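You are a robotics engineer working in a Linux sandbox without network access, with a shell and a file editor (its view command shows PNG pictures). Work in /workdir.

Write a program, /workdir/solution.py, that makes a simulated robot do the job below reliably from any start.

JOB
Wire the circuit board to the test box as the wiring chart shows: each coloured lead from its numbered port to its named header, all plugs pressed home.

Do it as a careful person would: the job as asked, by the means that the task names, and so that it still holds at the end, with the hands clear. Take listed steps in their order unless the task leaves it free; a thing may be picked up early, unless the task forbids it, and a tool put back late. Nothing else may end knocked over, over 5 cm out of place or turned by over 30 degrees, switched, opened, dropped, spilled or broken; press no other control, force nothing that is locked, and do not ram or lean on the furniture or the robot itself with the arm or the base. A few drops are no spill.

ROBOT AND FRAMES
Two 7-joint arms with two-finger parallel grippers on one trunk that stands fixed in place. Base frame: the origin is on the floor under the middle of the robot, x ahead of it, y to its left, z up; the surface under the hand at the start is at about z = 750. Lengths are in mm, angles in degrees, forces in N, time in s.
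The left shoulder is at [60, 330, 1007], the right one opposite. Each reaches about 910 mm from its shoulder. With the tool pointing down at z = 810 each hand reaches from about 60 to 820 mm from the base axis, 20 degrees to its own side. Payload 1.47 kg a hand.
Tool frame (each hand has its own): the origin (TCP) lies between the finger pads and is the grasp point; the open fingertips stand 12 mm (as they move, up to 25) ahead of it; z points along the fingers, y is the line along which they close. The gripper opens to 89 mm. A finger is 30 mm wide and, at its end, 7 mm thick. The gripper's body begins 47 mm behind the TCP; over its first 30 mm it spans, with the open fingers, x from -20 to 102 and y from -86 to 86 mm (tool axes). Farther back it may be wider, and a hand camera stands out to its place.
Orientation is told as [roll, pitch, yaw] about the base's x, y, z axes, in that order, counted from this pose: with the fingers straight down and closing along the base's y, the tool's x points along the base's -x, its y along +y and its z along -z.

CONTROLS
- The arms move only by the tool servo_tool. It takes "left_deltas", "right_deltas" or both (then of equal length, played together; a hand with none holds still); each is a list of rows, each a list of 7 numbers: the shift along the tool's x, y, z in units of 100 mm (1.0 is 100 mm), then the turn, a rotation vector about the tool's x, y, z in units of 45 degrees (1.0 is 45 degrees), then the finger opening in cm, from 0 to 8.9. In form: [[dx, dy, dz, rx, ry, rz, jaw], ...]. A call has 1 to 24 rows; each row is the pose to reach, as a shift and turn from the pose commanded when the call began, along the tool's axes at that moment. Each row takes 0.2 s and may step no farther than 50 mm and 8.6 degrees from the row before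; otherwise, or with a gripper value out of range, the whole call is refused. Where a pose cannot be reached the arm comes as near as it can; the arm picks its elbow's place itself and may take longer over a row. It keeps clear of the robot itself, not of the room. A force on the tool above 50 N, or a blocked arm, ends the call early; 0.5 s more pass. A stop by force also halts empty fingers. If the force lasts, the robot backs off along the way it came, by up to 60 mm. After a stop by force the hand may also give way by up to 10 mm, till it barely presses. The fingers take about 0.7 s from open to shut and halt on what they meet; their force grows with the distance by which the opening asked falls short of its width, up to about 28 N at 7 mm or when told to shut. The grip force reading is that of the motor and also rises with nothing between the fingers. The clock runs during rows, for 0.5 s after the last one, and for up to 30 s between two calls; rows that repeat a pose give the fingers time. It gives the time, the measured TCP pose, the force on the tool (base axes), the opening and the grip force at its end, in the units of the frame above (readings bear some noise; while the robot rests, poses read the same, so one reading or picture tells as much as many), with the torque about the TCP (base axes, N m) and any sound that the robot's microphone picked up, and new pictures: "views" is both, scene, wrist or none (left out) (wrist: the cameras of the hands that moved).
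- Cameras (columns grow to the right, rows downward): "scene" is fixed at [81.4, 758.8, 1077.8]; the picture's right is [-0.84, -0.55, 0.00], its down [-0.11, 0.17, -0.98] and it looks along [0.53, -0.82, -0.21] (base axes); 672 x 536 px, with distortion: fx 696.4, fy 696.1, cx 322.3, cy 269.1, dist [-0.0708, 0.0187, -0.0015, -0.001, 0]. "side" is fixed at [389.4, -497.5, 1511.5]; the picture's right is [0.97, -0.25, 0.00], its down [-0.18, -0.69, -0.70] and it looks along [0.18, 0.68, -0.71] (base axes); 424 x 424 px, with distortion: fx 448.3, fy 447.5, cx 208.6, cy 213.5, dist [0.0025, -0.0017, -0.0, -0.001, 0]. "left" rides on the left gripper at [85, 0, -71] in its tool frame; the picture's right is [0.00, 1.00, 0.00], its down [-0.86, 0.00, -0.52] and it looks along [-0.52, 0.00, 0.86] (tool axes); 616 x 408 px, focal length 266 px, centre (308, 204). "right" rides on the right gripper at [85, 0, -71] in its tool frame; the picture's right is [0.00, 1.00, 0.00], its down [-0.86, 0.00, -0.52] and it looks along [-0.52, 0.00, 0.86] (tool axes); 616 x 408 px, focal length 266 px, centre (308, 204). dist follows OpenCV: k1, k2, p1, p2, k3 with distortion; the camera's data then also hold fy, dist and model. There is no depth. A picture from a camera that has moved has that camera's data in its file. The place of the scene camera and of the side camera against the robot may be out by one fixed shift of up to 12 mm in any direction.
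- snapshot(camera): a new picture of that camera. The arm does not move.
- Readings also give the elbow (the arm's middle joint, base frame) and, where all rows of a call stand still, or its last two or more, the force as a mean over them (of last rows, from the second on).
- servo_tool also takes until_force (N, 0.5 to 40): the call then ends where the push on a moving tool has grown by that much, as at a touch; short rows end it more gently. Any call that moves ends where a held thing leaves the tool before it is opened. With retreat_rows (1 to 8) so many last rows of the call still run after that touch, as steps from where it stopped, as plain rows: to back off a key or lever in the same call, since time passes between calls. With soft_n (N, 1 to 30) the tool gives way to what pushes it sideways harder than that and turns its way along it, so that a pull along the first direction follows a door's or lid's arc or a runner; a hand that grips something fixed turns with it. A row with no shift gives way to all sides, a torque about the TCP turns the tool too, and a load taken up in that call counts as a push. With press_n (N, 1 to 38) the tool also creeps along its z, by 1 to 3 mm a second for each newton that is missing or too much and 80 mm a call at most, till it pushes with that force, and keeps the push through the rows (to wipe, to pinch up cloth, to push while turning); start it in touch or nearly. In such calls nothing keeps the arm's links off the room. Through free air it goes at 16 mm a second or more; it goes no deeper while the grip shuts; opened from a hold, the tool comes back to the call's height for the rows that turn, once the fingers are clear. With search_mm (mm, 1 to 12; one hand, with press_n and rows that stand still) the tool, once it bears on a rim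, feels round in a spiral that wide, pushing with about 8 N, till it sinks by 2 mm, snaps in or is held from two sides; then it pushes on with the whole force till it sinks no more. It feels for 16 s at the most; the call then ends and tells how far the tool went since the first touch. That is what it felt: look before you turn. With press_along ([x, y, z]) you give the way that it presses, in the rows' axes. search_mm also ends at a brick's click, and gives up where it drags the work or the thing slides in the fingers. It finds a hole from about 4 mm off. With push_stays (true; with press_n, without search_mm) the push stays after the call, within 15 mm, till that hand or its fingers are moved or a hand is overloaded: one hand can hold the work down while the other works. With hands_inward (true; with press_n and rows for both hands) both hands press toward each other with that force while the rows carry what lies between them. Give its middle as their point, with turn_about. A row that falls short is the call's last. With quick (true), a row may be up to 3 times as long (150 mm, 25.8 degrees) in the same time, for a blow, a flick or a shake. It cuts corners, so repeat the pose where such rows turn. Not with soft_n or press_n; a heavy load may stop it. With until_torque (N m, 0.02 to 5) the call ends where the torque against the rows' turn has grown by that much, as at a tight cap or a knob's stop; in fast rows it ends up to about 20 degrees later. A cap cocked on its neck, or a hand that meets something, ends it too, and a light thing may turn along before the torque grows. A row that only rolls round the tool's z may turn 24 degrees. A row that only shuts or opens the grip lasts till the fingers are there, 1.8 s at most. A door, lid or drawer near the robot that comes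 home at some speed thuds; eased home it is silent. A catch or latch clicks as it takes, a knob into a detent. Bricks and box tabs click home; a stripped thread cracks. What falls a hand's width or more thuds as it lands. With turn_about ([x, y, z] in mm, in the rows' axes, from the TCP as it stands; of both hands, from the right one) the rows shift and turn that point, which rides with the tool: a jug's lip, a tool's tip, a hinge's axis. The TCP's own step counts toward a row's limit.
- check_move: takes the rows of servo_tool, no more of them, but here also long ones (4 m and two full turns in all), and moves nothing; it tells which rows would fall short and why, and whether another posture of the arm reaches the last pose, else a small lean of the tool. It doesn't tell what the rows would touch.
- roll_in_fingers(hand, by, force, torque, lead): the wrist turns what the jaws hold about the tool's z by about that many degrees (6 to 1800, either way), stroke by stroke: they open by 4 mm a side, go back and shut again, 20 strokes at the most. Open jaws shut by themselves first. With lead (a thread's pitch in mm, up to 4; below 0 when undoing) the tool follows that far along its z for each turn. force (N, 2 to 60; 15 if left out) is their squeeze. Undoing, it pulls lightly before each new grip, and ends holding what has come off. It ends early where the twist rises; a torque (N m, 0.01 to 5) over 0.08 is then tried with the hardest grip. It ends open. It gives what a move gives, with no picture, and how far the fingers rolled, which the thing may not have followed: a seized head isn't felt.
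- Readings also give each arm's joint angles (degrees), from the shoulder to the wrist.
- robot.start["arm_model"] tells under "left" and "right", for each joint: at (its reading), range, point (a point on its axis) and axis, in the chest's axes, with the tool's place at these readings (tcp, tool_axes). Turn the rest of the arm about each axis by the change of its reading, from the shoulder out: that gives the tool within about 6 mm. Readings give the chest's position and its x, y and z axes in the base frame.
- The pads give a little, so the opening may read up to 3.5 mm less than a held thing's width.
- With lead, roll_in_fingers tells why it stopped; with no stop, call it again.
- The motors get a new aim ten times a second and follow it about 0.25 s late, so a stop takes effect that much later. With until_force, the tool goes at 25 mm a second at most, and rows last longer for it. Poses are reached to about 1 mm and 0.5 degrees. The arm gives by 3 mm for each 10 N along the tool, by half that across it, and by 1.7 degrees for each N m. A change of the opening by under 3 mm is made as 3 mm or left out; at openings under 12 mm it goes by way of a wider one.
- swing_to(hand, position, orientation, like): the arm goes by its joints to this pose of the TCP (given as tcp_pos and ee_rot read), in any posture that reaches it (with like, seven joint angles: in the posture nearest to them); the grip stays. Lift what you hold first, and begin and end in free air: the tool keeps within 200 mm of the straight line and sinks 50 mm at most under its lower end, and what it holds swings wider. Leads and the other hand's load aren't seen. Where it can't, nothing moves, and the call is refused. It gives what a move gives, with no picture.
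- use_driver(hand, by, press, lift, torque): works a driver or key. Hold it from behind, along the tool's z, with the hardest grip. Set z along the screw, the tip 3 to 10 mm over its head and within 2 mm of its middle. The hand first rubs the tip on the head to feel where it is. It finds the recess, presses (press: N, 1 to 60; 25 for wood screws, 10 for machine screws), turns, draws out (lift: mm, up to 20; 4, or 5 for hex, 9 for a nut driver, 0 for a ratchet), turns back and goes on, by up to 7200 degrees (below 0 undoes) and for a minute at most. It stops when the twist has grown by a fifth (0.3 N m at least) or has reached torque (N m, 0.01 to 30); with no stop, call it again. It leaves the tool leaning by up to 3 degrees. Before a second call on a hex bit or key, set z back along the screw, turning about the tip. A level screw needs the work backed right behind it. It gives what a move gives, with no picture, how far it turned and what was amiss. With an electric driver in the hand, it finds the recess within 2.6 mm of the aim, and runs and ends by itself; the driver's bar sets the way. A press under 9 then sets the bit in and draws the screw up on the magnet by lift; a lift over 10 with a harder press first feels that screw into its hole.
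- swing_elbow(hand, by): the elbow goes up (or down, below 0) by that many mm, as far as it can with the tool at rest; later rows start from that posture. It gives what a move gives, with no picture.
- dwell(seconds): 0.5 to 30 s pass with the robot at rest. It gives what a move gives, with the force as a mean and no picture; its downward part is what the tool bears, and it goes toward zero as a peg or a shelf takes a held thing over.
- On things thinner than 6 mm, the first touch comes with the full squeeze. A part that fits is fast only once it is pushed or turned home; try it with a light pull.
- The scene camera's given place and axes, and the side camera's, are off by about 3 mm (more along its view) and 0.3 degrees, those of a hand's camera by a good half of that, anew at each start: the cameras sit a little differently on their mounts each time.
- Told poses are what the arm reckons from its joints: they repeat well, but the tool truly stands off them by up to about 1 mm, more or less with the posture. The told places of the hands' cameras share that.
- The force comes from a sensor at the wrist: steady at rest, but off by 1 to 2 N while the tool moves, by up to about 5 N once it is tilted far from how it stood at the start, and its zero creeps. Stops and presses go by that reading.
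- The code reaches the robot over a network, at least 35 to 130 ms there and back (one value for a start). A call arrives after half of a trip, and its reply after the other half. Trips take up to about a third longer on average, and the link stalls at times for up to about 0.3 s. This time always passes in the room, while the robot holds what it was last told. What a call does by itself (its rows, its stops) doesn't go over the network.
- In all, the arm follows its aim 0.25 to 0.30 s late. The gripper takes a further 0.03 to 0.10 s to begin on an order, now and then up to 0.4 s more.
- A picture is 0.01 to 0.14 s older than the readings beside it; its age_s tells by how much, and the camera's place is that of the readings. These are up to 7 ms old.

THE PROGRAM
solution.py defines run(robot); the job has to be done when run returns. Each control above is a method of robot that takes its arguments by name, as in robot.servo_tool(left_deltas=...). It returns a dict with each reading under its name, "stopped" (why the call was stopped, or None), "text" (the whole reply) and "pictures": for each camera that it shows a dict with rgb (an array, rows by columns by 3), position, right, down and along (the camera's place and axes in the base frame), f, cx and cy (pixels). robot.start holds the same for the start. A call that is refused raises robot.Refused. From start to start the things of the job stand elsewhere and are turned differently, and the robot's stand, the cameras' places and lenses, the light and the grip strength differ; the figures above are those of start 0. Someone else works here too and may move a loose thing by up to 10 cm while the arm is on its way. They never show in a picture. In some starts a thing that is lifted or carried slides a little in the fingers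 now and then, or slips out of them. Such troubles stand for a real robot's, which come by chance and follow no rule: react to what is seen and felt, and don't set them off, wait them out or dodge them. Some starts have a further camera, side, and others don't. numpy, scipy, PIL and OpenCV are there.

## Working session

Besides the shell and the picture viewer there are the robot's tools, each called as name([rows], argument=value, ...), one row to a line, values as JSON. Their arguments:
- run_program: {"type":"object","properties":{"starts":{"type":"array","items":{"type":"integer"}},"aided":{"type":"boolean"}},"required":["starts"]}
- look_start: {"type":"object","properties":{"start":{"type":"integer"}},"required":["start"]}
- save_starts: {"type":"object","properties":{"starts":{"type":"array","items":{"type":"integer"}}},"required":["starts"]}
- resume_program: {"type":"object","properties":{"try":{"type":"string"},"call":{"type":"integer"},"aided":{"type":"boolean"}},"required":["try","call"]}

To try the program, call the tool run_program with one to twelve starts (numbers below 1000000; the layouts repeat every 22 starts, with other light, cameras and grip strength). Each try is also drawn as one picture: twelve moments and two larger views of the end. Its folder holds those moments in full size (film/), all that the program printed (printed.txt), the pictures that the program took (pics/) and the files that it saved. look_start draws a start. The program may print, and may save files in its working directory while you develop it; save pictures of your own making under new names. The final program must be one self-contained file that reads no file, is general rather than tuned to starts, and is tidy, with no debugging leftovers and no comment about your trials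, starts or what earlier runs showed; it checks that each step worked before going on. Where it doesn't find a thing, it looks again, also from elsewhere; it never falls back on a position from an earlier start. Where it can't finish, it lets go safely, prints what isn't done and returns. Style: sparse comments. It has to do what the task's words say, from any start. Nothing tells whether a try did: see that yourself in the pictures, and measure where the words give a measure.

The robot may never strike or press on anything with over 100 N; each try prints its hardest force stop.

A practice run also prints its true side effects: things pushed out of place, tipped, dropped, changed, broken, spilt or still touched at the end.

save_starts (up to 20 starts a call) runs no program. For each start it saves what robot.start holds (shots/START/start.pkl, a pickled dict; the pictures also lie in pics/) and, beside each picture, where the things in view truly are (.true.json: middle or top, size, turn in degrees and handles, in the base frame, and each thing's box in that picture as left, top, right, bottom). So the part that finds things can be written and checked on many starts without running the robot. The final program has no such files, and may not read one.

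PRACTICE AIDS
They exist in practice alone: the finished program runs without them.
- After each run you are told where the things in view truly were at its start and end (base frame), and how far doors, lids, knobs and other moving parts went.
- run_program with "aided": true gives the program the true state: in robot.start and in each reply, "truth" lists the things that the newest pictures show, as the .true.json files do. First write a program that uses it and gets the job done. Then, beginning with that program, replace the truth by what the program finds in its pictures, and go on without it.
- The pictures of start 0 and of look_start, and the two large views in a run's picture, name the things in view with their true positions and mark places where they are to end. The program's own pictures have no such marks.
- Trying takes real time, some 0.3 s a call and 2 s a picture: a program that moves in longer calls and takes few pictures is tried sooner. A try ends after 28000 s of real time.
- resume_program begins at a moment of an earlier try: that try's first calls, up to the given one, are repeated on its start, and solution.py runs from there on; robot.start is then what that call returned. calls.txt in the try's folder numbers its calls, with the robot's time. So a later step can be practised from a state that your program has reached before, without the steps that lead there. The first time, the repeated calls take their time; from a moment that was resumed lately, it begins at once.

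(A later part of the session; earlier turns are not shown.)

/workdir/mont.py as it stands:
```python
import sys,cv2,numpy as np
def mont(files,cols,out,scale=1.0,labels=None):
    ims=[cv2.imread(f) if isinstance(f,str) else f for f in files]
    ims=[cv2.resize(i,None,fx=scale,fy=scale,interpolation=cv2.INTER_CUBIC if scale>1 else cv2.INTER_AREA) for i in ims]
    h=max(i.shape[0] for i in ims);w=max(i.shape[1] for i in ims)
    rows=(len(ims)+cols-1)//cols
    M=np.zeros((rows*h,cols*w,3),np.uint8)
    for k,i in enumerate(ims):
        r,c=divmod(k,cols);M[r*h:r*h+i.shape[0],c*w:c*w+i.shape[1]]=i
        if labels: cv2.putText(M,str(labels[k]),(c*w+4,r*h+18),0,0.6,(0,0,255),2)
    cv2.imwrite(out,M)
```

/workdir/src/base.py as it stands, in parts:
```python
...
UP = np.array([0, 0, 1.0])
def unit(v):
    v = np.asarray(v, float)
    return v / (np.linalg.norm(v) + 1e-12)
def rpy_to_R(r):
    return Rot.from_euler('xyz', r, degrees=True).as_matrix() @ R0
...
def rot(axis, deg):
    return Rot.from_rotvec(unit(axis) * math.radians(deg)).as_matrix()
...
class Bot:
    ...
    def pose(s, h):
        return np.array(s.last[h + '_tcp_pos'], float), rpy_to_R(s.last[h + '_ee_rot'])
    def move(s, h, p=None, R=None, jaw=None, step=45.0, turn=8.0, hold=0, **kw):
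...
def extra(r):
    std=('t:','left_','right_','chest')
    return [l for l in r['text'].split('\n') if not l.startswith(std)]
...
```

View /workdir/v/d.png

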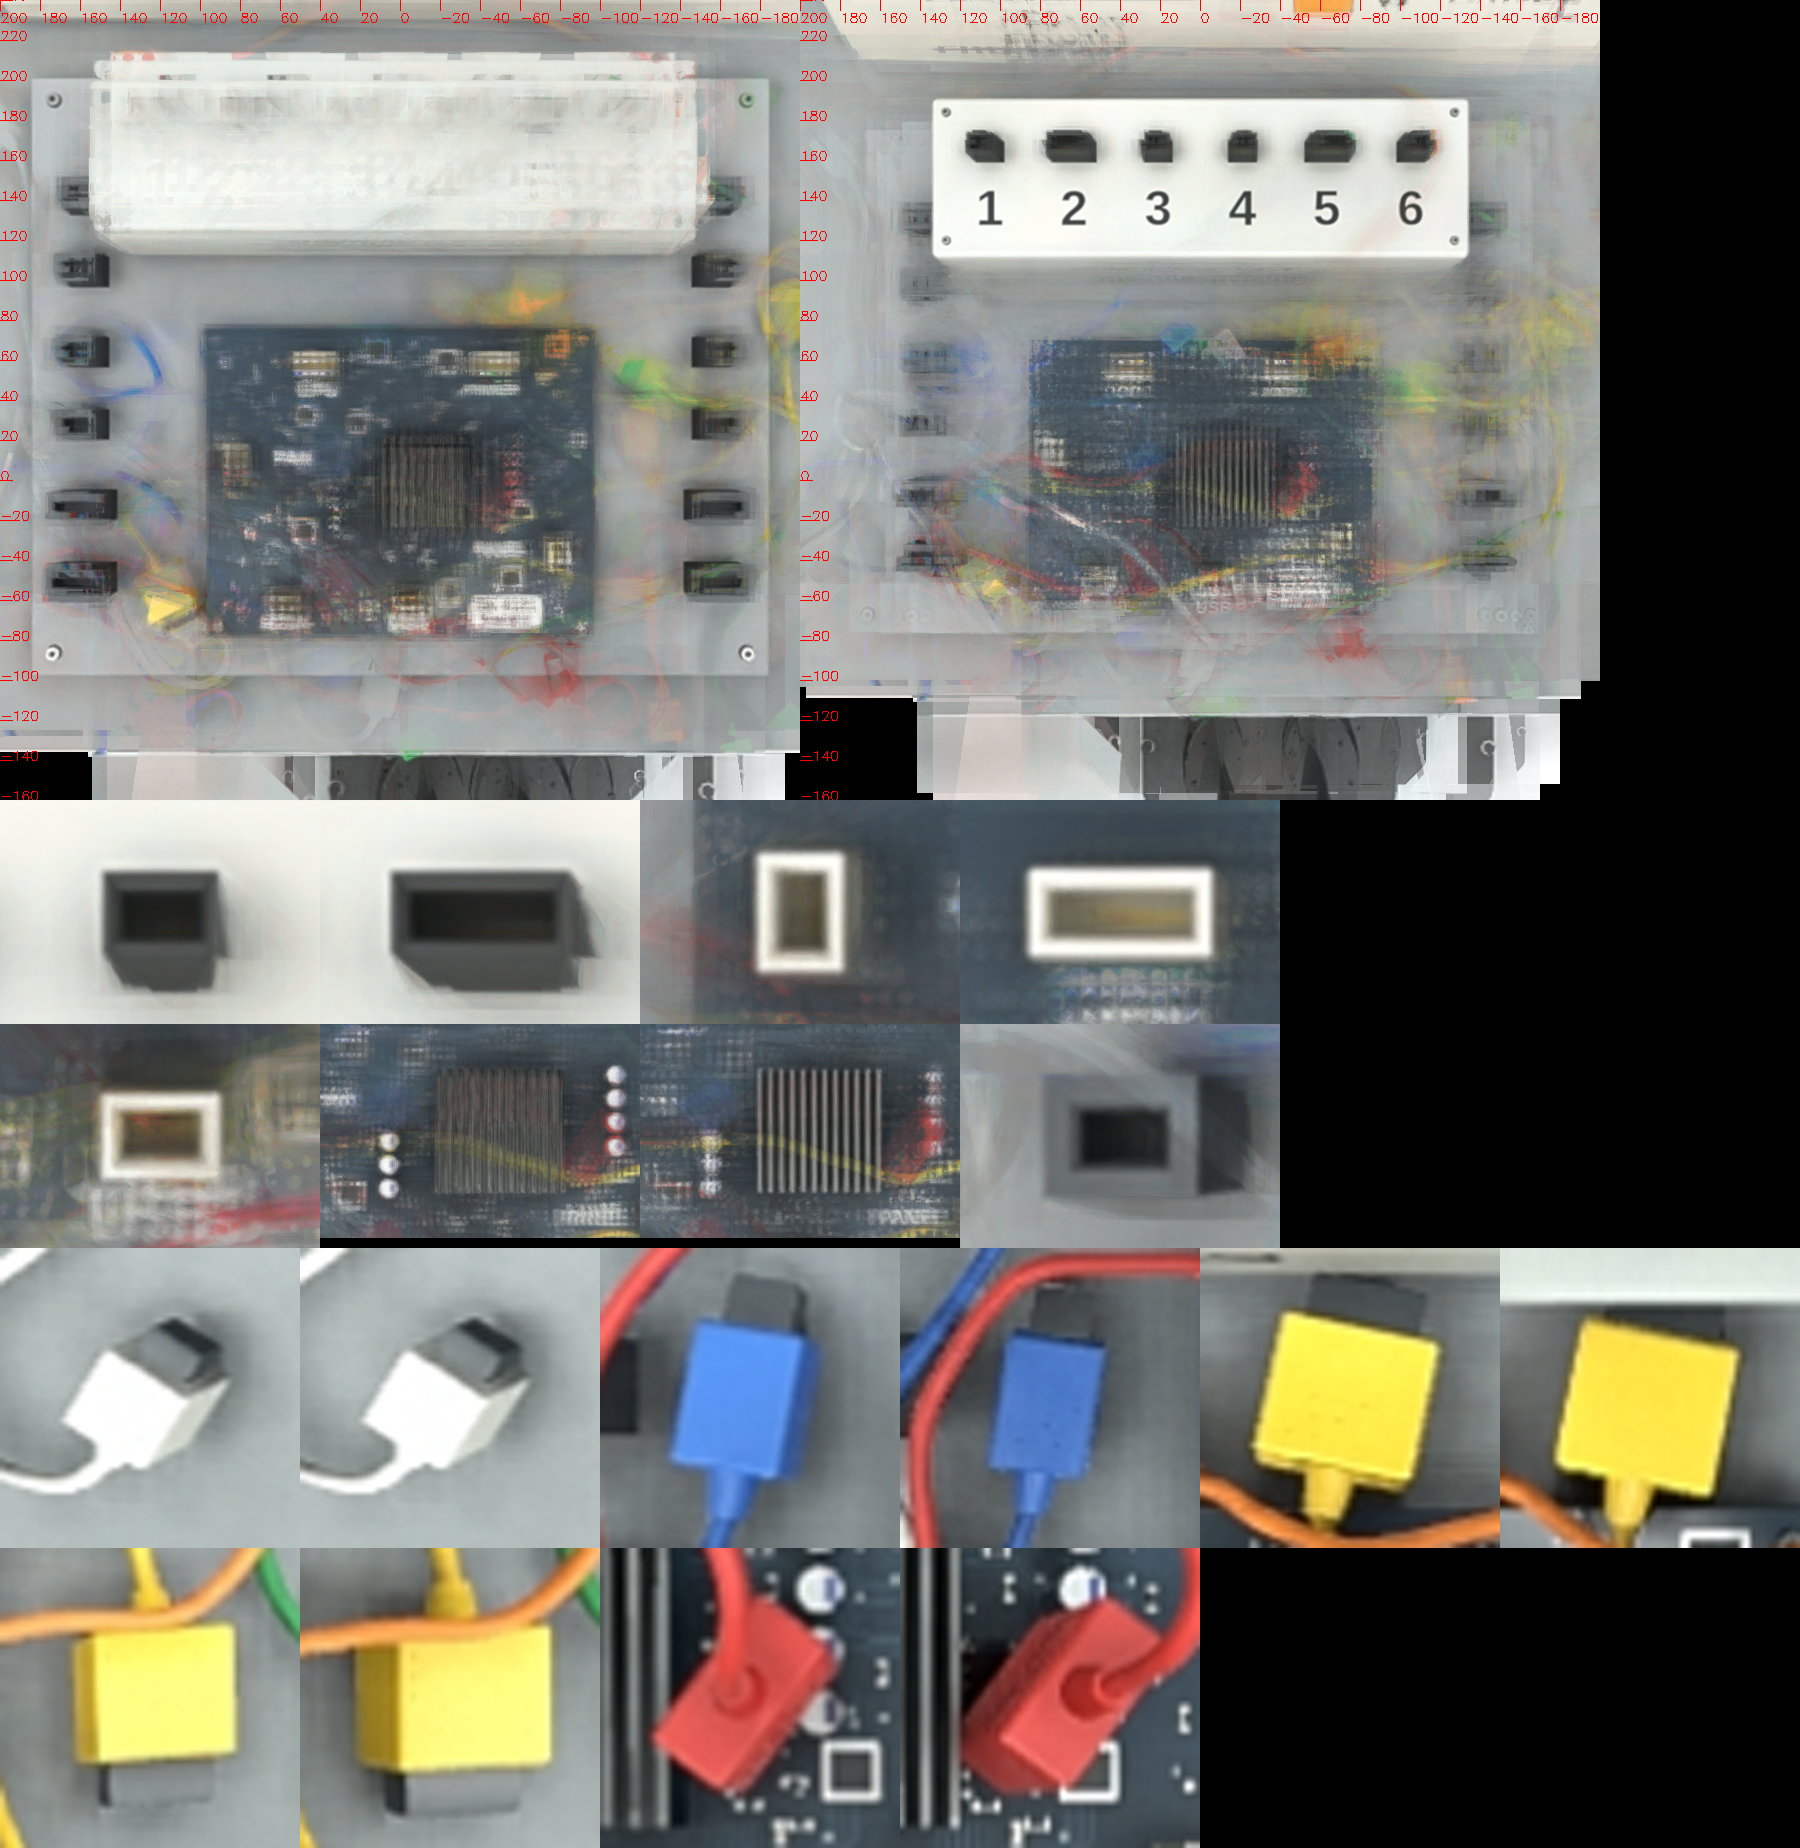

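```bash
cd /workdir; cat > e2.py <<'E'
def run(robot):
    b=Bot(robot); LOG=open('log.txt','w')
    def L(n,r,h):
        tr=[(t['centre'],t['yaw'],t['tilt']) for t in r.get('truth',[]) if t['name']==L.name]
        print(n,f"t={r['t']} p={r[h+'_tcp_pos']} r={r[h+'_ee_rot']} F={r[h+'_ft_force']} w={r[h+'_gripper_width']} stop={r['stopped']}",[e for e in extra(r) if 'allow' not in e],tr if r['pictures'] else '',file=LOG,flush=True)
    L.name='blue plug'
    h='left'
    b.move('right',[370,-330,1060],rpy_to_R([0,0,-90]))
    b.move(h,[450,200,1000],rpy_to_R([0,0,100]))
    b.move(h,[572,98,900],rpy_to_R([0,0,208]),jaw=30)
    L('down',b.move(h,[572,98,809],step=15,views='wrist'),h)
    L('close',b.move(h,jaw=0,hold=3,views='wrist'),h)
    L('lift',b.move(h,[572,98,850],step=15),h)
    for yaw in (270,90):
        b.move(h,[575,148,850],rpy_to_R([0,0,(208+yaw)/2 if yaw==270 else 180]))
        b.move(h,[575,148,850],rpy_to_R([0,0,yaw]))
        b.move(h,[574.9,147.9,824],rpy_to_R([0,0,yaw]),step=10)
        L('above',b.move(h,[574.9,147.9,824],rpy_to_R([0,0,yaw]),hold=1,views='wrist'),h)
        L('search',b.move(h,hold=3,press_n=25,search_mm=4,views='wrist'),h)
        L('dwell',b.move(h,hold=2),h)
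        p,R=b.pose(h)
        for k in range(8):
            L('pull',b.move(h,b.pose(h)[0]+[0,0,2],hold=1),h)
        L('out',b.move(h,p+[0,0,40],step=10,views='wrist'),h)
    b.move(h,[574.9+2,147.9+2,824],rpy_to_R([0,0,90]),step=10)
    L('search',b.move(h,hold=3,press_n=25,search_mm=4,views='wrist'),h)
    L('open',b.move(h,jaw=30,hold=3),h)
    L('up',b.move(h,[575,148,900],step=15,views='wrist'),h)
    L.name='white plug'
    ax=unit([math.cos(math.radians(-45)),math.sin(math.radians(-45)),0]); ax=unit([1,-1,0])
    c=np.array([489,304,756.])
    R=rpy_to_R([0,0,135]); print(R[:,0],file=LOG)
    p=c+ax*16+[0,0,20.5]
    b.move(h,p+[0,0,110],R,jaw=30)
    L('down',b.move(h,p,step=15,views='wrist'),h)
    L('close',b.move(h,jaw=0,hold=3,views='wrist'),h)
    L('lift',b.move(h,p+[0,0,120],step=20,views='wrist'),h)
    Rp=np.stack([np.cross(UP,-ax),UP,-ax],1)
    Gp,GR=R.T@(c-p),R.T@Rp
    C=np.array([520,150,900.])
    RA=rot([1,0,0],-45)@rpy_to_R([0,0,270])
    b.move(h,[500,230,920],rpy_to_R([0,0,200]))
    L('present',b.move(h,C-RA@Gp,RA,views='both'),h)
    P=RA@GR; za=P[:,2]
    print(za,file=LOG)
    h='right'
    RB=rot([1,0,0],45)@rpy_to_R([0,0,-90]); print(RB[:,2],file=LOG)
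    pb=C+za*(25+1.5)
    b.move(h,pb+za*140,RB,jaw=34)
    L('pre',b.move(h,pb+za*60,RB,views='both'),h)
    L('pre',b.move(h,pb+za*25,RB,step=15,views='wrist'),h)
    L('in',b.move(h,pb,RB,step=10,views='both'),h)
    print(np.round(pb,1),file=LOG)
    L('close',b.move(h,jaw=0,hold=3,views='wrist'),h)
    L('openA',b.move('left',jaw=34,hold=3,views='wrist'),'left')
    L('back',b.move('left',b.pose('left')[0]-RA[:,2]*50,step=15,views='both'),'left')
    L('back',b.move('left',b.pose('left')[0]-RA[:,2]*70,step=15,views='wrist'),'left')
    b.move('left',[400,380,1050])
    L('vert',b.move('right',[620,50,900],rpy_to_R([0,20,-180]),views='both'),'right')
E
cat src/base.py e2.py > solution.py
```

```text
(no output)
```

run_program(starts=[6], aided=true)

```text
start 6: the program ran to its end; ended at 129 s after 56 calls; force stops 0; side effects: white lead a is still touched; white lead is still touched; picture: runs/005_start6/film.png
truly, at the start (base frame, mm): red lead middle [529.0, 140.0, 788.0]; red plug middle [444.0, 188.0, 756.0], turned 35.0 degrees; red plug middle [558.0, 23.0, 784.0], turned 143.0 degrees; blue lead middle [591.0, 180.0, 775.0]; blue plug middle [572.0, 98.0, 784.0], turned 118.0 degrees; blue plug middle [549.0, 190.0, 766.0], turned -99.0 degrees; white lead middle [526.0, 251.0, 766.0]; white plug middle [489.0, 304.0, 756.0], turned -135.0 degrees; white plug middle [500.0, 183.0, 766.0], turned -14.0 degrees; yellow lead middle [599.0, -91.0, 771.0]; yellow plug middle [655.0, 3.0, 766.0], turned -102.0 degrees; yellow plug middle [645.0, -143.0, 757.0], turned 93.0 degrees; green lead middle [625.0, -146.0, 758.0]; green plug middle [427.0, -99.0, 757.0], turned 106.0 degrees; green plug middle [754.0, -163.0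, 756.0], turned 24.0 degrees; orange lead middle [636.0, -80.0, 774.0]
truly, at the end (base frame, mm): red lead middle [525.0, 166.0, 786.0]; red plug middle [447.0, 187.0, 756.0], turned 40.0 degrees; red plug middle [516.0, 107.0, 781.0], turned 57.0 degrees; blue lead middle [592.0, 199.0, 775.0]; blue plug middle [575.0, 149.0, 787.0], turned 0.0 degrees; blue plug middle [550.0, 191.0, 765.0], turned -99.0 degrees; white lead middle [564.0, 139.0, 813.0]; white plug middle [631.0, 49.0, 874.0], turned -90.0 degrees; white plug middle [485.0, 185.0, 767.0], turned -29.0 degrees; yellow lead middle [599.0, -91.0, 771.0]; yellow plug middle [655.0, 3.0, 766.0], turned -102.0 degrees; yellow plug middle [645.0, -143.0, 757.0], turned 93.0 degrees; green lead middle [625.0, -146.0, 758.0]; green plug middle [427.0, -99.0, 757.0], turned 106.0 degrees; green plug middle [754.0, -163.0, 756.0], turned 24.0 degrees; orange lead middle [636.0, -80.0, 774.0]
```

```bash
cd /workdir; cut -c1-420 runs/005_start6/log.txt; ls runs/005_start6/pics | grep png | tr '\n' ' '
```

```text
down t=11.7 p=[572.3, 98.5, 810.6] r=[0.1, 0.1, -152.3] F=[-0.6, 0.3, 4.1] w=30.0 stop=None [] [([572.0, 99.0, 784.0], 119.0, 2), ([549.0, 190.0, 766.0], -99.0, 85)]
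close t=13.5 p=[571.6, 99.8, 812.0] r=[-0.2, -0.1, -152.2] F=[-3.5, 2.4, 7.5] w=17.6 stop=None [] [([573.0, 99.0, 784.0], 118.0, 14), ([549.0, 190.0, 766.0], -100.0, 86)]
lift t=14.7 p=[572.3, 96.8, 847.4] r=[0.0, 0.0, -152.3] F=[-0.6, 0.2, -0.4] w=16.8 stop=None [] 
above t=19.7 p=[575.0, 147.0, 824.9] r=[0.1, -0.4, -90.3] F=[-1.0, 0.3, 0.7] w=15.6 stop=None [] [([577.0, 147.0, 796.0], -180.0, 5), ([549.0, 190.0, 765.0], -100.0, 90)]
search t=36.9 p=[568.7, 142.4, 823.6] r=[-0.6, 0.1, -91.1] F=[2.3, 0.2, 6.1] w=16.4 stop=None ['the left tool went since the first touch: [-5.3, -4.1, -0.3]'] [([572.0, 145.0, 792.0], 178.0, 17), ([549.0, 190.0, 765.0], -101.0, 90)]
dwell t=38.1 p=[568.8, 142.4, 823.6] r=[-0.6, 0.1, -91.1] F=[2.1, 0.5, 6.1] w=16.4 stop=None [] 
pull t=39.0 p=[568.8, 142.5, 823.7] r=[-0.6, 0.1, -91.1] F=[3.3, -0.5, 2.6] w=16.4 stop=None [] 
pull t=40.0 p=[568.8, 142.4, 823.8] r=[-0.7, 0.2, -91.1] F=[3.5, 0.1, -0.6] w=16.4 stop=None [] 
pull t=41.0 p=[568.0, 142.3, 826.7] r=[-0.8, 0.2, -90.9] F=[2.2, -0.1, 2.4] w=16.4 stop=None [] 
pull t=42.0 p=[567.3, 143.1, 827.5] r=[-1.2, 0.3, -90.9] F=[0.2, 0.2, 0.9] w=16.4 stop=None [] 
pull t=43.0 p=[567.2, 143.0, 829.5] r=[-1.1, 0.3, -90.9] F=[-0.4, 0.5, 0.6] w=16.4 stop=None [] 
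pull t=44.0 p=[567.1, 143.2, 831.8] r=[-1.1, 0.3, -90.9] F=[-0.3, 0.6, 0.4] w=16.4 stop=None [] 
pull t=45.0 p=[567.2, 143.2, 834.0] r=[-1.1, 0.3, -90.9] F=[-0.4, 0.8, 0.6] w=16.4 stop=None [] 
pull t=46.0 p=[567.2, 143.3, 836.0] r=[-1.1, 0.3, -90.9] F=[-0.3, 1.3, 0.2] w=16.4 stop=None [] 
out t=47.2 p=[569.0, 141.9, 863.2] r=[-1.1, 0.3, -90.9] F=[-0.1, 0.4, 0.1] w=16.4 stop=None [] [([571.0, 144.0, 831.0], 178.0, 16), ([549.0, 191.0, 765.0], -100.0, 88)]
above t=55.4 p=[575.1, 147.2, 827.3] r=[0.1, -0.4, 90.0] F=[-5.8, 2.8, 13.9] w=16.4 stop=None [] [([574.0, 148.0, 795.0], 0.0, 17), ([550.0, 191.0, 765.0], -99.0, 86)]
search t=72.2 p=[569.7, 144.8, 824.7] r=[-0.9, 0.1, 92.6] F=[2.9, -0.2, 7.0] w=16.0 stop=None ['the left tool went since the first touch: [-5.4, -2.3, -2.6]'] [([571.0, 145.0, 795.0], 3.0, 7), ([550.0, 191.0, 765.0], -99.0, 86)]
dwell t=73.3 p=[569.7, 144.8, 824.7] r=[-0.9, 0.1, 92.7] F=[2.8, 0.0, 7.1] w=16.0 stop=None [] 
pull t=74.3 p=[568.5, 145.4, 824.7] r=[-0.7, 0.0, 92.6] F=[2.1, 0.0, 5.5] w=16.0 stop=None [] 
pull t=75.3 p=[567.0, 145.8, 824.4] r=[-0.4, -0.1, 92.6] F=[1.6, 0.5, 3.4] w=16.0 stop=None [] 
pull t=76.3 p=[565.7, 145.9, 824.7] r=[-0.1, -0.2, 92.6] F=[0.2, 0.5, 0.7] w=16.0 stop=None [] 
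pull t=77.3 p=[565.6, 146.1, 826.5] r=[-0.1, -0.2, 92.6] F=[-0.1, 0.9, 0.4] w=16.0 stop=None [] 
pull t=78.3 p=[565.6, 146.0, 828.4] r=[-0.1, -0.2, 92.6] F=[-0.5, 0.7, -0.1] w=16.0 stop=None [] 
pull t=79.3 p=[566.0, 145.8, 830.7] r=[-0.1, -0.2, 92.6] F=[0.1, 0.6, -0.1] w=16.0 stop=None [] 
pull t=80.3 p=[565.8, 146.2, 832.7] r=[-0.1, -0.2, 92.6] F=[-0.3, 0.6, 0.1] w=16.0 stop=None [] 
pull t=81.3 p=[565.7, 145.9, 834.7] r=[-0.1, -0.2, 92.6] F=[0.0, 0.7, -0.3] w=16.0 stop=None [] 
out t=82.7 p=[569.8, 144.8, 865.0] r=[-0.1, -0.2, 92.6] F=[-0.2, 0.7, -0.2] w=16.0 stop=None [] [([571.0, 145.0, 836.0], 3.0, 6), ([550.0, 191.0, 766.0], -99.0, 86)]
search t=91.4 p=[574.2, 147.4, 815.9] r=[-0.1, -0.5, 90.1] F=[0.4, 0.4, 0.5] w=16.0 stop=stopped in row 4 (left hand): it sank and bears again, or is held from two sides; the commanded pose is now the measured one ['the left tool went since the first touch: [-2.7, -2.1, -8.6]', 'heard: snap', 'stopped in row 4 (left hand): it sank and bears again, or is held from two sides; the commanded pose is now the measured one'
open t=93.0 p=[574.4, 147.2, 815.1] r=[-0.1, -0.5, 90.1] F=[-0.4, 0.8, 0.0] w=30.0 stop=None [] 
up t=94.8 p=[575.0, 148.4, 900.7] r=[-0.2, -0.5, 90.1] F=[0.0, 0.7, 0.2] w=30.0 stop=None [] [([575.0, 149.0, 787.0], 0.0, 2), ([550.0, 191.0, 765.0], -99.0, 87)]
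[ 0.70710678 -0.70710678  0.        ]
down t=98.8 p=[500.2, 293.6, 776.4] r=[0.2, -0.1, 135.1] F=[-0.1, 0.6, 0.1] w=30.0 stop=None [] [([489.0, 304.0, 756.0], -134.0, 90), ([500.0, 183.0, 765.0], -15.0, 84)]
close t=100.6 p=[500.2, 293.8, 776.5] r=[0.2, -0.1, 135.1] F=[-0.3, 0.7, 0.1] w=16.0 stop=None [] [([490.0, 305.0, 756.0], -134.0, 91), ([500.0, 183.0, 765.0], -15.0, 84)]
lift t=102.6 p=[500.5, 292.3, 896.4] r=[0.2, -0.1, 135.1] F=[0.0, 0.9, -0.1] w=16.0 stop=None [] [([491.0, 304.0, 876.0], -134.0, 90), ([500.0, 183.0, 765.0], -15.0, 84)]
present t=107.8 p=[520.4, 176.1, 903.7] r=[-0.3, -45.2, -89.8] F=[-0.5, 0.7, 0.4] w=16.0 stop=None [] [([521.0, 152.0, 900.0], 0.0, 46), ([495.0, 184.0, 766.0], 0.0, 85)]
[-4.35827907e-17 -7.07106781e-01  7.07106781e-01]
[ 0.          0.70710678 -0.70710678]
pre t=111.4 p=[521.3, 88.4, 961.6] r=[0.1, 45.2, -90.2] F=[-0.3, 1.2, -0.4] w=33.6 stop=None [] [([521.0, 152.0, 900.0], 0.0, 46), ([495.0, 184.0, 766.0], 0.0, 85)]
pre t=112.7 p=[519.6, 113.4, 935.6] r=[0.0, 45.1, -89.6] F=[-0.8, 0.8, 0.1] w=34.0 stop=None [] [([521.0, 152.0, 900.0], 0.0, 46), ([495.0, 184.0, 766.0], 0.0, 85)]
in t=113.9 p=[519.8, 130.8, 919.7] r=[0.0, 45.1, -90.1] F=[-0.8, 1.2, 0.0] w=34.0 stop=None [] [([521.0, 152.0, 900.0], 0.0, 46), ([495.0, 184.0, 766.0], 0.0, 85)]
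[520.  131.3 918.7]
close t=120.1 p=[519.9, 131.2, 919.4] r=[0.3, 45.1, -89.9] F=[-1.0, 2.1, -0.5] w=17.2 stop=None [] [([521.0, 152.0, 900.0], 0.0, 46), ([482.0, 179.0, 765.0], 48.0, 85)]
openA t=121.8 p=[522.9, 177.4, 903.9] r=[-0.5, -45.0, -88.9] F=[6.8, 0.7, -1.3] w=32.8 stop=None [] [([517.0, 155.0, 900.0], 0.0, 46), ([479.0, 175.0, 765.0], 66.0, 85)]
back t=123.2 p=[520.0, 211.0, 938.7] r=[-0.3, -45.1, -89.6] F=[-0.5, 0.1, 0.4] w=34.0 stop=None [] [([520.0, 152.0, 900.0], 0.0, 46), ([479.0, 174.0, 765.0], 70.0, 85)]
back t=124.8 p=[519.9, 261.3, 988.2] r=[-0.2, -45.1, -89.6] F=[-0.5, 0.8, -0.2] w=34.0 stop=None [] [([521.0, 152.0, 900.0], 0.0, 46), ([479.0, 174.0, 765.0], 70.0, 85)]
vert t=129.3 p=[620.2, 49.6, 900.7] r=[0.2, 20.2, 179.9] F=[0.7, 0.2, -0.2] w=16.4 stop=None [] [([631.0, 49.0, 874.0], -90.0, 21), ([485.0, 185.0, 767.0], -29.0, 103)]
000_left.png 000_right.png 000_scene.png 000_side.png 005_left.png 007_left.png 013_left.png 014_left.png 026_left.png 032_left.png 033_left.png 045_left.png 048_left.png 051_left.png 054_left.png 055_left.png 056_left.png 059_left.png 059_scene.png 061_right.png 061_scene.png 062_right.png 063_right.png 063_scene.png 064_right.png 066_left.png 067_left.png 067_scene.png 068_left.png 070_right.png 070_scene.png 
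```

```bash
cd /workdir; python3 -c "
from mont import *
d='runs/005_start6/pics/'
mont([d+n+'.png' for n in '005_left 007_left 013_left 014_left 048_left 054_left 056_left 059_left 061_right 063_right 064_right 066_left 067_left 070_right 063_scene'.split()],3,'v/a.png',1.0)
"; cat runs/005_start6/calls.txt | tail -12
```

```text
45 105.0 s servo_tool
46 107.8 s servo_tool
47 110.3 s servo_tool
48 111.4 s servo_tool
49 112.7 s servo_tool
50 113.9 s servo_tool
51 120.1 s servo_tool
52 121.8 s servo_tool
53 123.2 s servo_tool
54 124.8 s servo_tool
55 126.2 s servo_tool
56 129.3 s servo_tool
```

View /workdir/v/a.png

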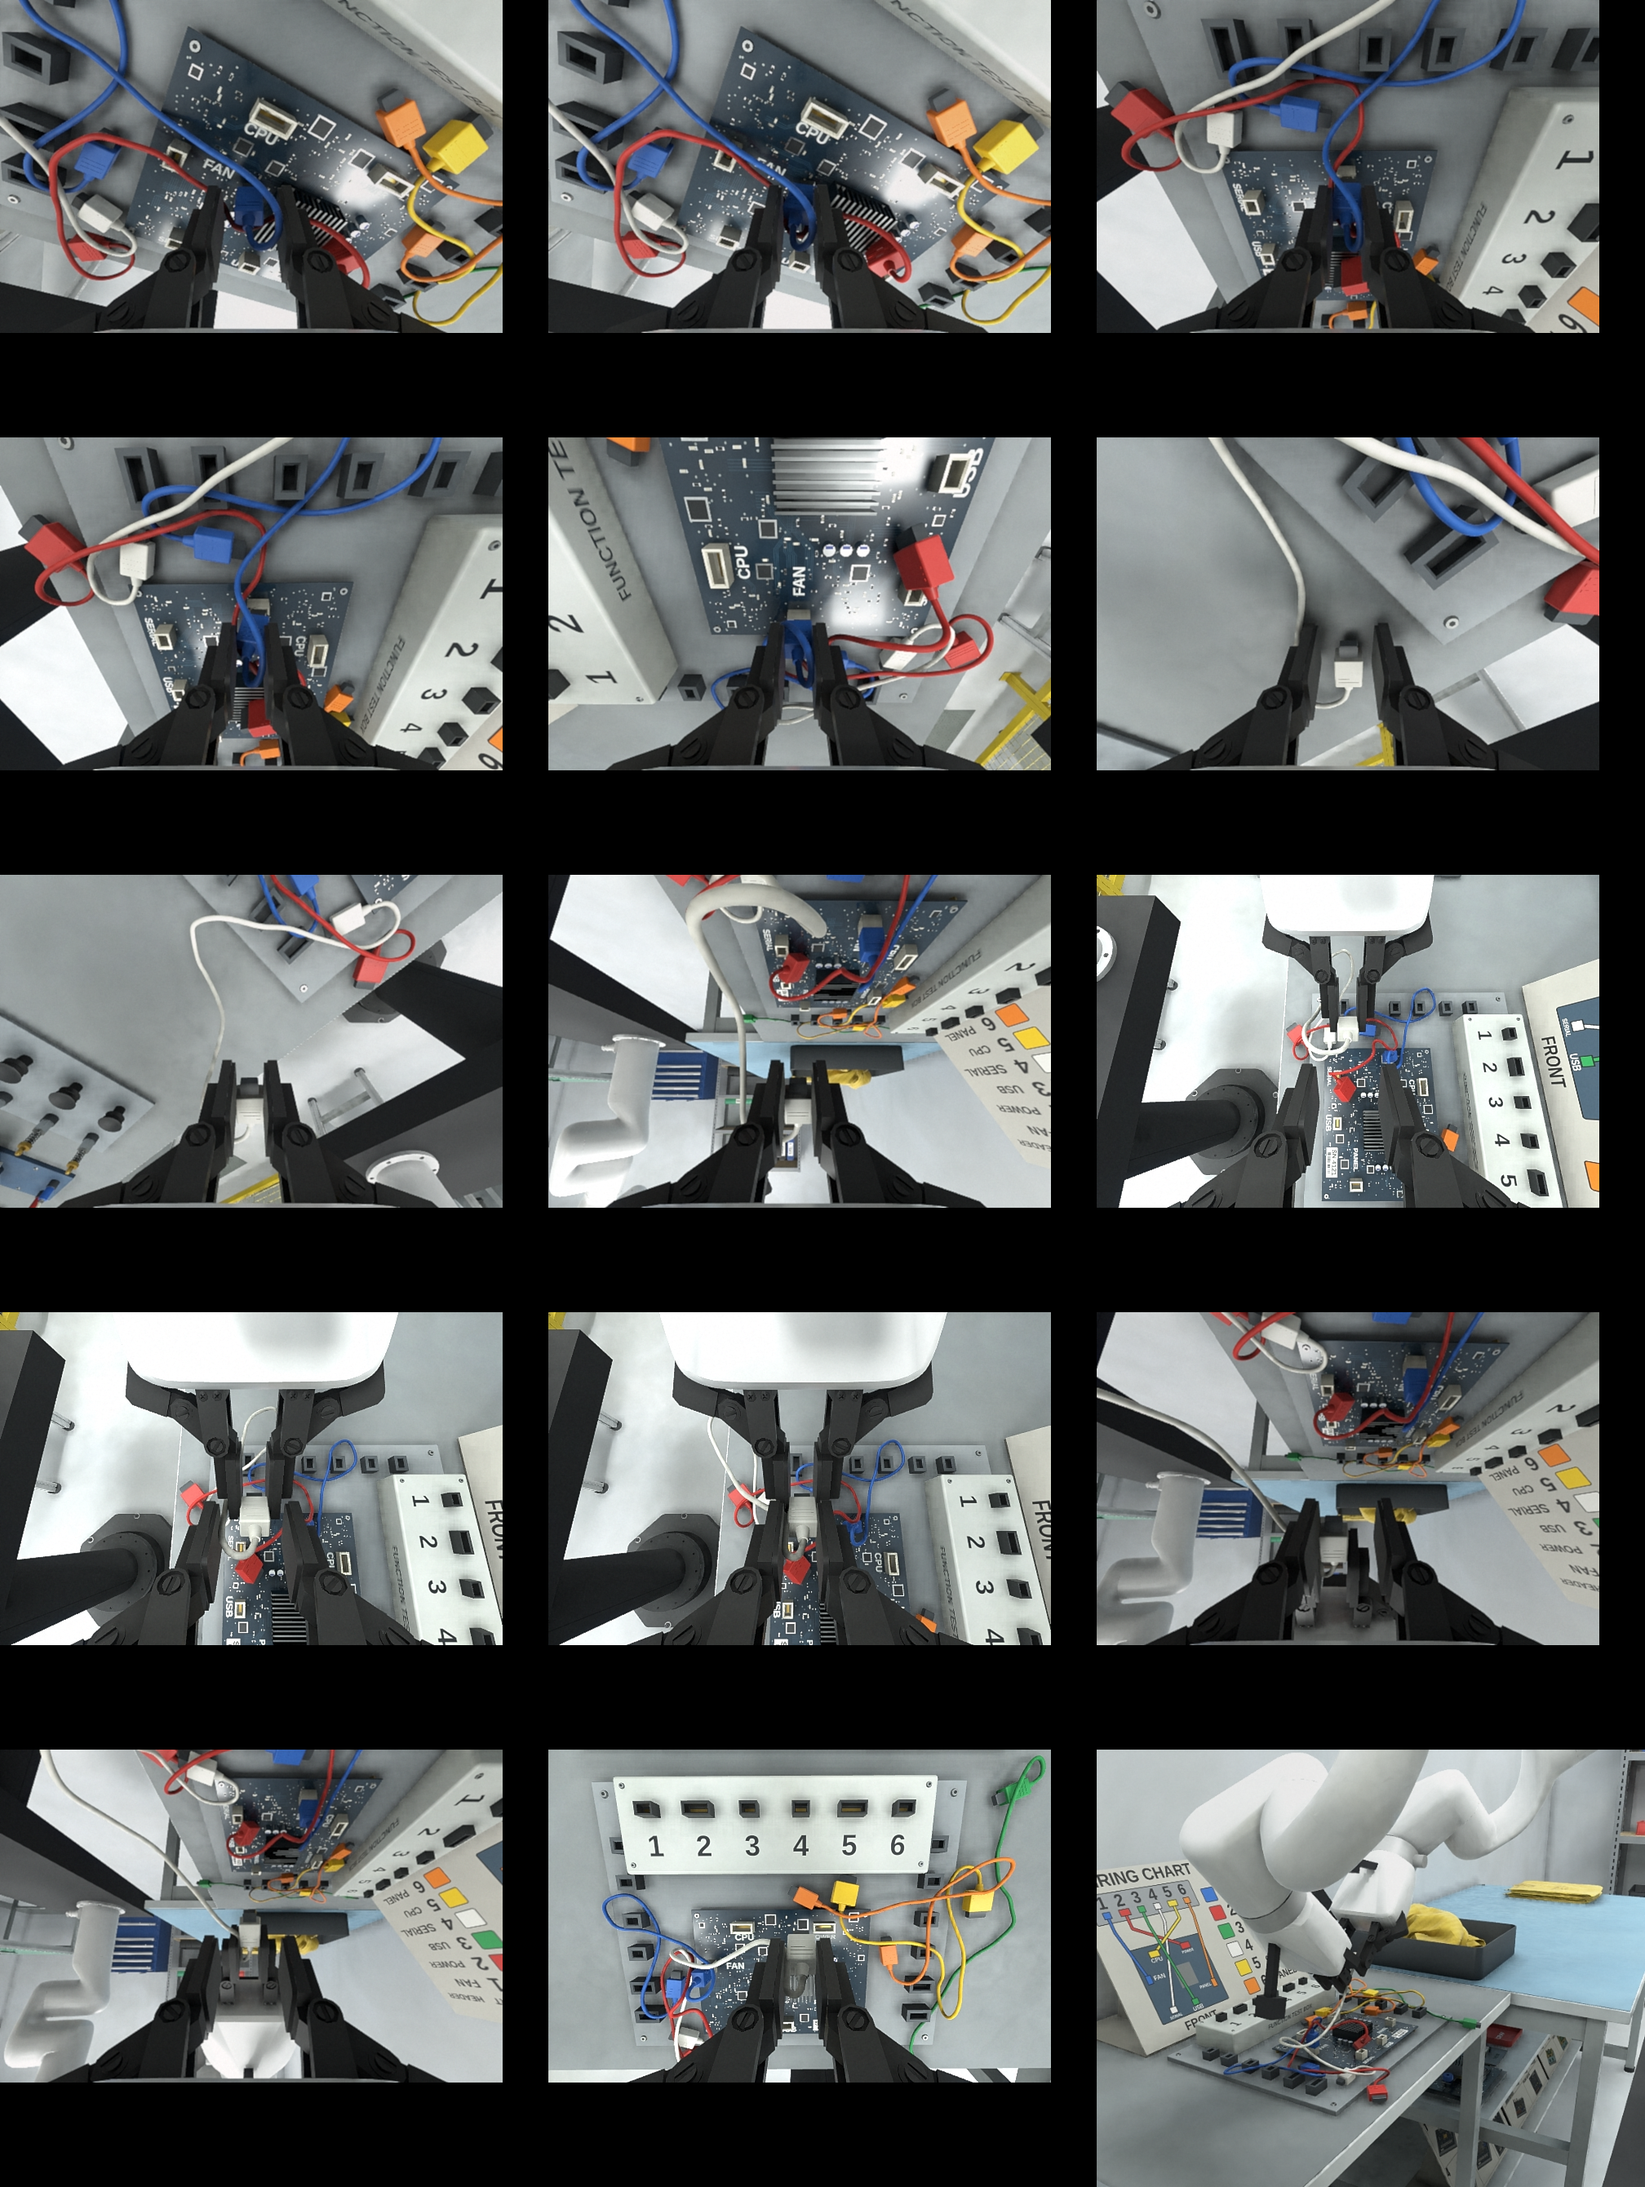

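```bash
cd /workdir; cat > e3.py <<'E'
def run(robot):
    b=Bot(robot); LOG=open('log.txt','w'); b.jaw={'left':34,'right':0}
    h='right'
    def L(n,r):
        tr=[(t['centre'],t['yaw'],t['tilt']) for t in r.get('truth',[]) if t['name']=='white plug'][:1]
        print(n,f"t={r['t']} p={r[h+'_tcp_pos']} r={r[h+'_ee_rot']} F={r[h+'_ft_force']} w={r[h+'_gripper_width']}",[e[:70] for e in extra(r) if 'allow' not in e],tr if r['pictures'] else '',round(time.time()-t0),file=LOG,flush=True)
    t0=time.time()
    def rel(d,**k):
        R=b.pose(h)[1]; row=[*(R.T@np.array(d,float)/100),0,0,0,0]
        b.last=robot.servo_tool(right_deltas=[[float(x) for x in row]]*k.pop('n',2),**k); return b.last
    S=np.array([506.9,65.0,776.6])
    for yaw in (180,0):
        R=rpy_to_R([0,0,-yaw])
        if yaw==0:
            b.move(h,S+[0,0,100],rpy_to_R([0,0,-90]))
        b.move(h,S+[0,0,100],R)
        b.move(h,S+[0,0,52],R,step=15)
        L('above',b.move(h,S+[0,0,50],R,hold=1,views='wrist'))
        for k in range(8):
            L('in',rel([0,0,-2]))
        L('seated',rel([0,0,0],views='wrist'))
        for k in range(9):
            L('pull',rel([0,0,2]))
        L('out',b.move(h,S+[0,0,70],step=10,views='wrist'))
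    for off in ([2,2],[-3,1]):
        L('above',b.move(h,S+[*off,50],R,hold=1,step=10,views='wrist'))
        L('search',b.move(h,hold=1,press_n=20,search_mm=5,views='wrist'))
        L('out',b.move(h,b.pose(h)[0]+[0,0,30],step=5,views='wrist'))
E
cat src/base.py e3.py > solution.py
```

```text
(no output)
```

resume_program(try="005_start6", call=56, aided=true)

```text
start 6: the program ran to its end; ended at 219 s after 51 calls; force stops 0; side effects: white lead a is still touched; white lead is still touched; picture: runs/006_start6/film.png
truly, at the start (base frame, mm): red lead middle [529.0, 140.0, 788.0]; red plug middle [444.0, 188.0, 756.0], turned 35.0 degrees; red plug middle [558.0, 23.0, 784.0], turned 143.0 degrees; blue lead middle [591.0, 180.0, 775.0]; blue plug middle [572.0, 98.0, 784.0], turned 118.0 degrees; blue plug middle [549.0, 190.0, 766.0], turned -99.0 degrees; white lead middle [526.0, 251.0, 766.0]; white plug middle [489.0, 304.0, 756.0], turned -135.0 degrees; white plug middle [500.0, 183.0, 766.0], turned -14.0 degrees; yellow lead middle [599.0, -91.0, 771.0]; yellow plug middle [655.0, 3.0, 766.0], turned -102.0 degrees; yellow plug middle [645.0, -143.0, 757.0], turned 93.0 degrees; green lead middle [625.0, -146.0, 758.0]; green plug middle [427.0, -99.0, 757.0], turned 106.0 degrees; green plug middle [754.0, -163.0, 756.0], turned 24.0 degrees; orange lead middle [636.0, -80.0, 774.0]
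truly, at the end (base frame, mm): red lead middle [519.0, 163.0, 790.0]; red plug middle [447.0, 187.0, 756.0], turned 39.0 degrees; red plug middle [521.0, 108.0, 777.0], turned 61.0 degrees; blue lead middle [592.0, 199.0, 775.0]; blue plug middle [575.0, 148.0, 787.0], turned 0.0 degrees; blue plug middle [550.0, 191.0, 765.0], turned -100.0 degrees; white lead middle [494.0, 133.0, 786.0]; white plug middle [502.0, 63.0, 819.0], turned -8.0 degrees; white plug middle [471.0, 178.0, 765.0], turned -65.0 degrees; yellow lead middle [599.0, -91.0, 771.0]; yellow plug middle [655.0, 3.0, 766.0], turned -102.0 degrees; yellow plug middle [645.0, -143.0, 757.0], turned 93.0 degrees; green lead middle [625.0, -146.0, 758.0]; green plug middle [427.0, -99.0, 757.0], turned 106.0 degrees; green plug middle [754.0, -163.0, 756.0], turned 24.0 degrees; orange lead middle [636.0, -80.0, 774.0]
```

```bash
cd /workdir; cut -c1-330 runs/006*/log.txt
```

```text
above t=133.1 p=[508.7, 66.1, 832.7] r=[-0.2, 0.0, -180.0] F=[-0.1, 0.7, 9.4] w=6.8 [] [([508.0, 64.0, 795.0], -180.0, 11)] 13
in t=134.1 p=[508.7, 66.2, 832.7] r=[-0.2, 0.0, 180.0] F=[-1.2, -0.1, 12.1] w=6.8 []  17
in t=135.1 p=[508.8, 66.3, 832.6] r=[-0.2, -0.1, 180.0] F=[-2.5, -0.6, 15.4] w=6.8 []  19
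in t=136.1 p=[509.0, 66.5, 832.6] r=[-0.2, -0.1, 180.0] F=[-3.9, -1.2, 18.6] w=6.8 []  21
in t=137.1 p=[508.9, 66.6, 832.6] r=[-0.3, 0.0, 180.0] F=[-4.2, -1.1, 21.6] w=6.8 []  23
in t=138.1 p=[509.0, 66.7, 832.7] r=[-0.2, 0.0, 180.0] F=[-5.2, -1.7, 24.9] w=6.8 []  26
in t=139.0 p=[509.2, 67.0, 832.7] r=[-0.2, 0.0, 180.0] F=[-6.7, -2.2, 28.2] w=6.8 []  28
in t=140.0 p=[509.3, 68.3, 832.6] r=[-0.2, 0.0, -180.0] F=[-7.5, -2.0, 31.1] w=6.8 []  30
in t=141.0 p=[509.4, 68.8, 832.5] r=[-0.3, 0.1, -180.0] F=[-8.1, -1.8, 33.9] w=6.8 []  32
seated t=142.0 p=[509.3, 68.9, 832.5] r=[-0.3, 0.1, -180.0] F=[-7.9, -1.6, 33.9] w=6.8 [] [([508.0, 65.0, 795.0], 180.0, 15)] 35
pull t=143.0 p=[509.4, 68.8, 832.5] r=[-0.4, 0.0, -179.9] F=[-7.5, -0.7, 30.7] w=6.8 []  37
pull t=144.0 p=[509.4, 68.7, 832.5] r=[-0.5, 0.0, -179.9] F=[-6.0, 0.1, 27.6] w=6.8 []  39
pull t=145.0 p=[509.2, 68.7, 832.5] r=[-0.4, 0.1, -180.0] F=[-4.2, -0.1, 24.2] w=6.8 []  41
pull t=146.0 p=[509.1, 68.0, 832.6] r=[-0.5, 0.1, -179.9] F=[-3.2, 1.1, 20.8] w=6.8 []  44
pull t=147.0 p=[508.9, 67.5, 832.6] r=[-0.4, 0.1, -180.0] F=[-2.8, 0.4, 18.2] w=6.8 []  45
pull t=147.9 p=[508.9, 67.3, 832.5] r=[-0.4, 0.1, -180.0] F=[-1.7, 0.8, 14.6] w=6.8 []  47
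pull t=148.9 p=[508.8, 66.4, 832.8] r=[-0.3, 0.1, -180.0] F=[-0.8, 0.5, 11.7] w=6.8 []  49
pull t=149.9 p=[508.8, 66.2, 832.8] r=[-0.2, 0.0, 180.0] F=[-0.4, 0.3, 8.8] w=6.4 []  51
pull t=150.9 p=[508.5, 65.7, 832.6] r=[-0.2, 0.0, 180.0] F=[0.1, 0.2, 5.7] w=6.4 []  52
out t=151.9 p=[505.1, 64.9, 842.3] r=[0.0, -0.4, 180.0] F=[0.0, 0.4, -0.2] w=6.4 [] [([505.0, 64.0, 804.0], 179.0, 5)] 55
above t=160.3 p=[508.7, 65.8, 832.7] r=[0.2, -0.6, -0.1] F=[-0.1, -0.8, 14.0] w=6.4 [] [([508.0, 66.0, 795.0], -4.0, 6)] 75
in t=161.3 p=[509.2, 66.3, 832.5] r=[0.3, -0.7, -0.1] F=[-0.7, -0.7, 16.7] w=6.4 []  78
in t=162.3 p=[510.0, 66.6, 832.4] r=[0.3, -0.8, -0.2] F=[0.1, -1.4, 19.2] w=6.4 []  80
in t=163.3 p=[510.6, 66.8, 832.1] r=[0.4, -0.8, -0.1] F=[-1.0, -1.5, 22.0] w=6.4 []  81
in t=164.2 p=[510.8, 67.0, 832.0] r=[0.4, -0.8, -0.2] F=[-1.1, -2.3, 25.0] w=6.4 []  84
in t=165.2 p=[511.1, 67.1, 831.9] r=[0.4, -0.8, -0.2] F=[-2.4, -3.4, 28.3] w=6.4 []  85
in t=166.2 p=[511.1, 67.0, 831.9] r=[0.5, -0.8, -0.2] F=[-2.3, -3.5, 30.9] w=6.4 []  88
in t=167.2 p=[511.3, 67.0, 831.9] r=[0.5, -0.7, -0.2] F=[-3.5, -4.6, 34.3] w=6.4 []  90
in t=168.2 p=[511.6, 67.0, 831.8] r=[0.5, -0.7, -0.1] F=[-4.1, -4.9, 36.0] w=6.4 []  92
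seated t=169.2 p=[512.1, 67.1, 831.6] r=[0.5, -0.7, -0.1] F=[-3.8, -4.8, 35.6] w=6.4 [] [([509.0, 66.0, 794.0], -4.0, 14)] 94
pull t=170.2 p=[512.3, 67.0, 831.6] r=[0.4, -0.6, -0.1] F=[-3.6, -4.6, 34.4] w=6.4 []  97
pull t=171.2 p=[512.3, 66.7, 831.6] r=[0.4, -0.7, -0.1] F=[-2.5, -4.0, 31.2] w=6.4 []  99
pull t=172.2 p=[512.3, 66.6, 831.6] r=[0.4, -0.8, -0.1] F=[-0.6, -3.4, 27.8] w=6.4 []  101
pull t=173.2 p=[512.1, 66.6, 831.5] r=[0.4, -0.9, -0.2] F=[0.7, -2.5, 24.6] w=6.4 []  104
pull t=174.2 p=[511.9, 66.5, 831.5] r=[0.4, -1.0, -0.2] F=[1.9, -1.4, 21.4] w=6.4 []  106
pull t=175.2 p=[511.7, 66.2, 831.6] r=[0.4, -1.0, -0.2] F=[3.0, -0.6, 18.3] w=6.4 []  108
pull t=176.1 p=[511.3, 65.7, 832.0] r=[0.3, -0.9, -0.2] F=[2.8, -0.4, 15.8] w=6.4 []  110
pull t=177.1 p=[510.8, 65.5, 832.1] r=[0.3, -1.0, -0.2] F=[3.6, 0.2, 12.8] w=6.4 []  112
pull t=178.1 p=[510.2, 65.6, 832.2] r=[0.2, -0.9, -0.2] F=[3.4, 0.2, 10.4] w=6.4 []  114
out t=179.2 p=[502.6, 63.7, 838.0] r=[-0.5, 0.2, -0.1] F=[0.0, 0.2, -0.4] w=6.4 [] [([502.0, 64.0, 800.0], -4.0, 4)] 116
above t=180.4 p=[510.2, 67.6, 832.6] r=[0.3, -0.1, 0.4] F=[-0.9, -1.7, 8.3] w=6.4 [] [([508.0, 67.0, 795.0], -4.0, 13)] 119
search t=197.2 p=[505.1, 65.7, 833.9] r=[0.4, -0.5, -0.9] F=[1.8, -0.9, 8.3] w=6.0 ['the right tool went since the first touch: [-5.2, -1.6, 1.5]'] [([506.0, 66.0, 795.0], -4.0, 3)] 157
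out t=199.0 p=[501.8, 66.3, 857.8] r=[0.1, 0.1, -0.8] F=[-0.2, 0.4, -0.6] w=6.0 [] [([503.0, 66.0, 819.0], -4.0, 1)] 162
above t=200.6 p=[507.6, 66.1, 833.5] r=[0.4, -0.4, 0.2] F=[0.9, -0.3, 9.3] w=6.0 [] [([507.0, 66.0, 795.0], -3.0, 7)] 167
search t=217.4 p=[501.9, 64.0, 833.9] r=[0.5, -0.6, 0.1] F=[1.9, 1.0, 7.7] w=6.0 ['the right tool went since the first touch: [-5.4, -2.1, 0.3]'] [([504.0, 65.0, 795.0], -7.0, 2)] 202
out t=219.2 p=[499.6, 62.9, 857.8] r=[0.1, -0.1, 0.1] F=[0.0, 0.3, -0.5] w=6.0 [] [([502.0, 63.0, 819.0], -8.0, 4)] 207
```

```bash
cd /workdir; ls runs/006_start6/pics | grep png | tr '\n' ' '; python3 -c "
from mont import *
import glob
f=['runs/005_start6/pics/070_right.png']+sorted(glob.glob('runs/006_start6/pics/*right.png'))
ims=[cv2.imread(x)[150:350,208:408] for x in f[:8]]
mont(ims,4,'v/a.png',2.2,[x[-13:-4] for x in f])
"
```

```text
072_right.png 072_scene.png 075_right.png 085_right.png 096_right.png 101_right.png 111_right.png 122_right.png 123_right.png 124_right.png 126_right.png 127_right.png 128_right.png 130_right.png 
```

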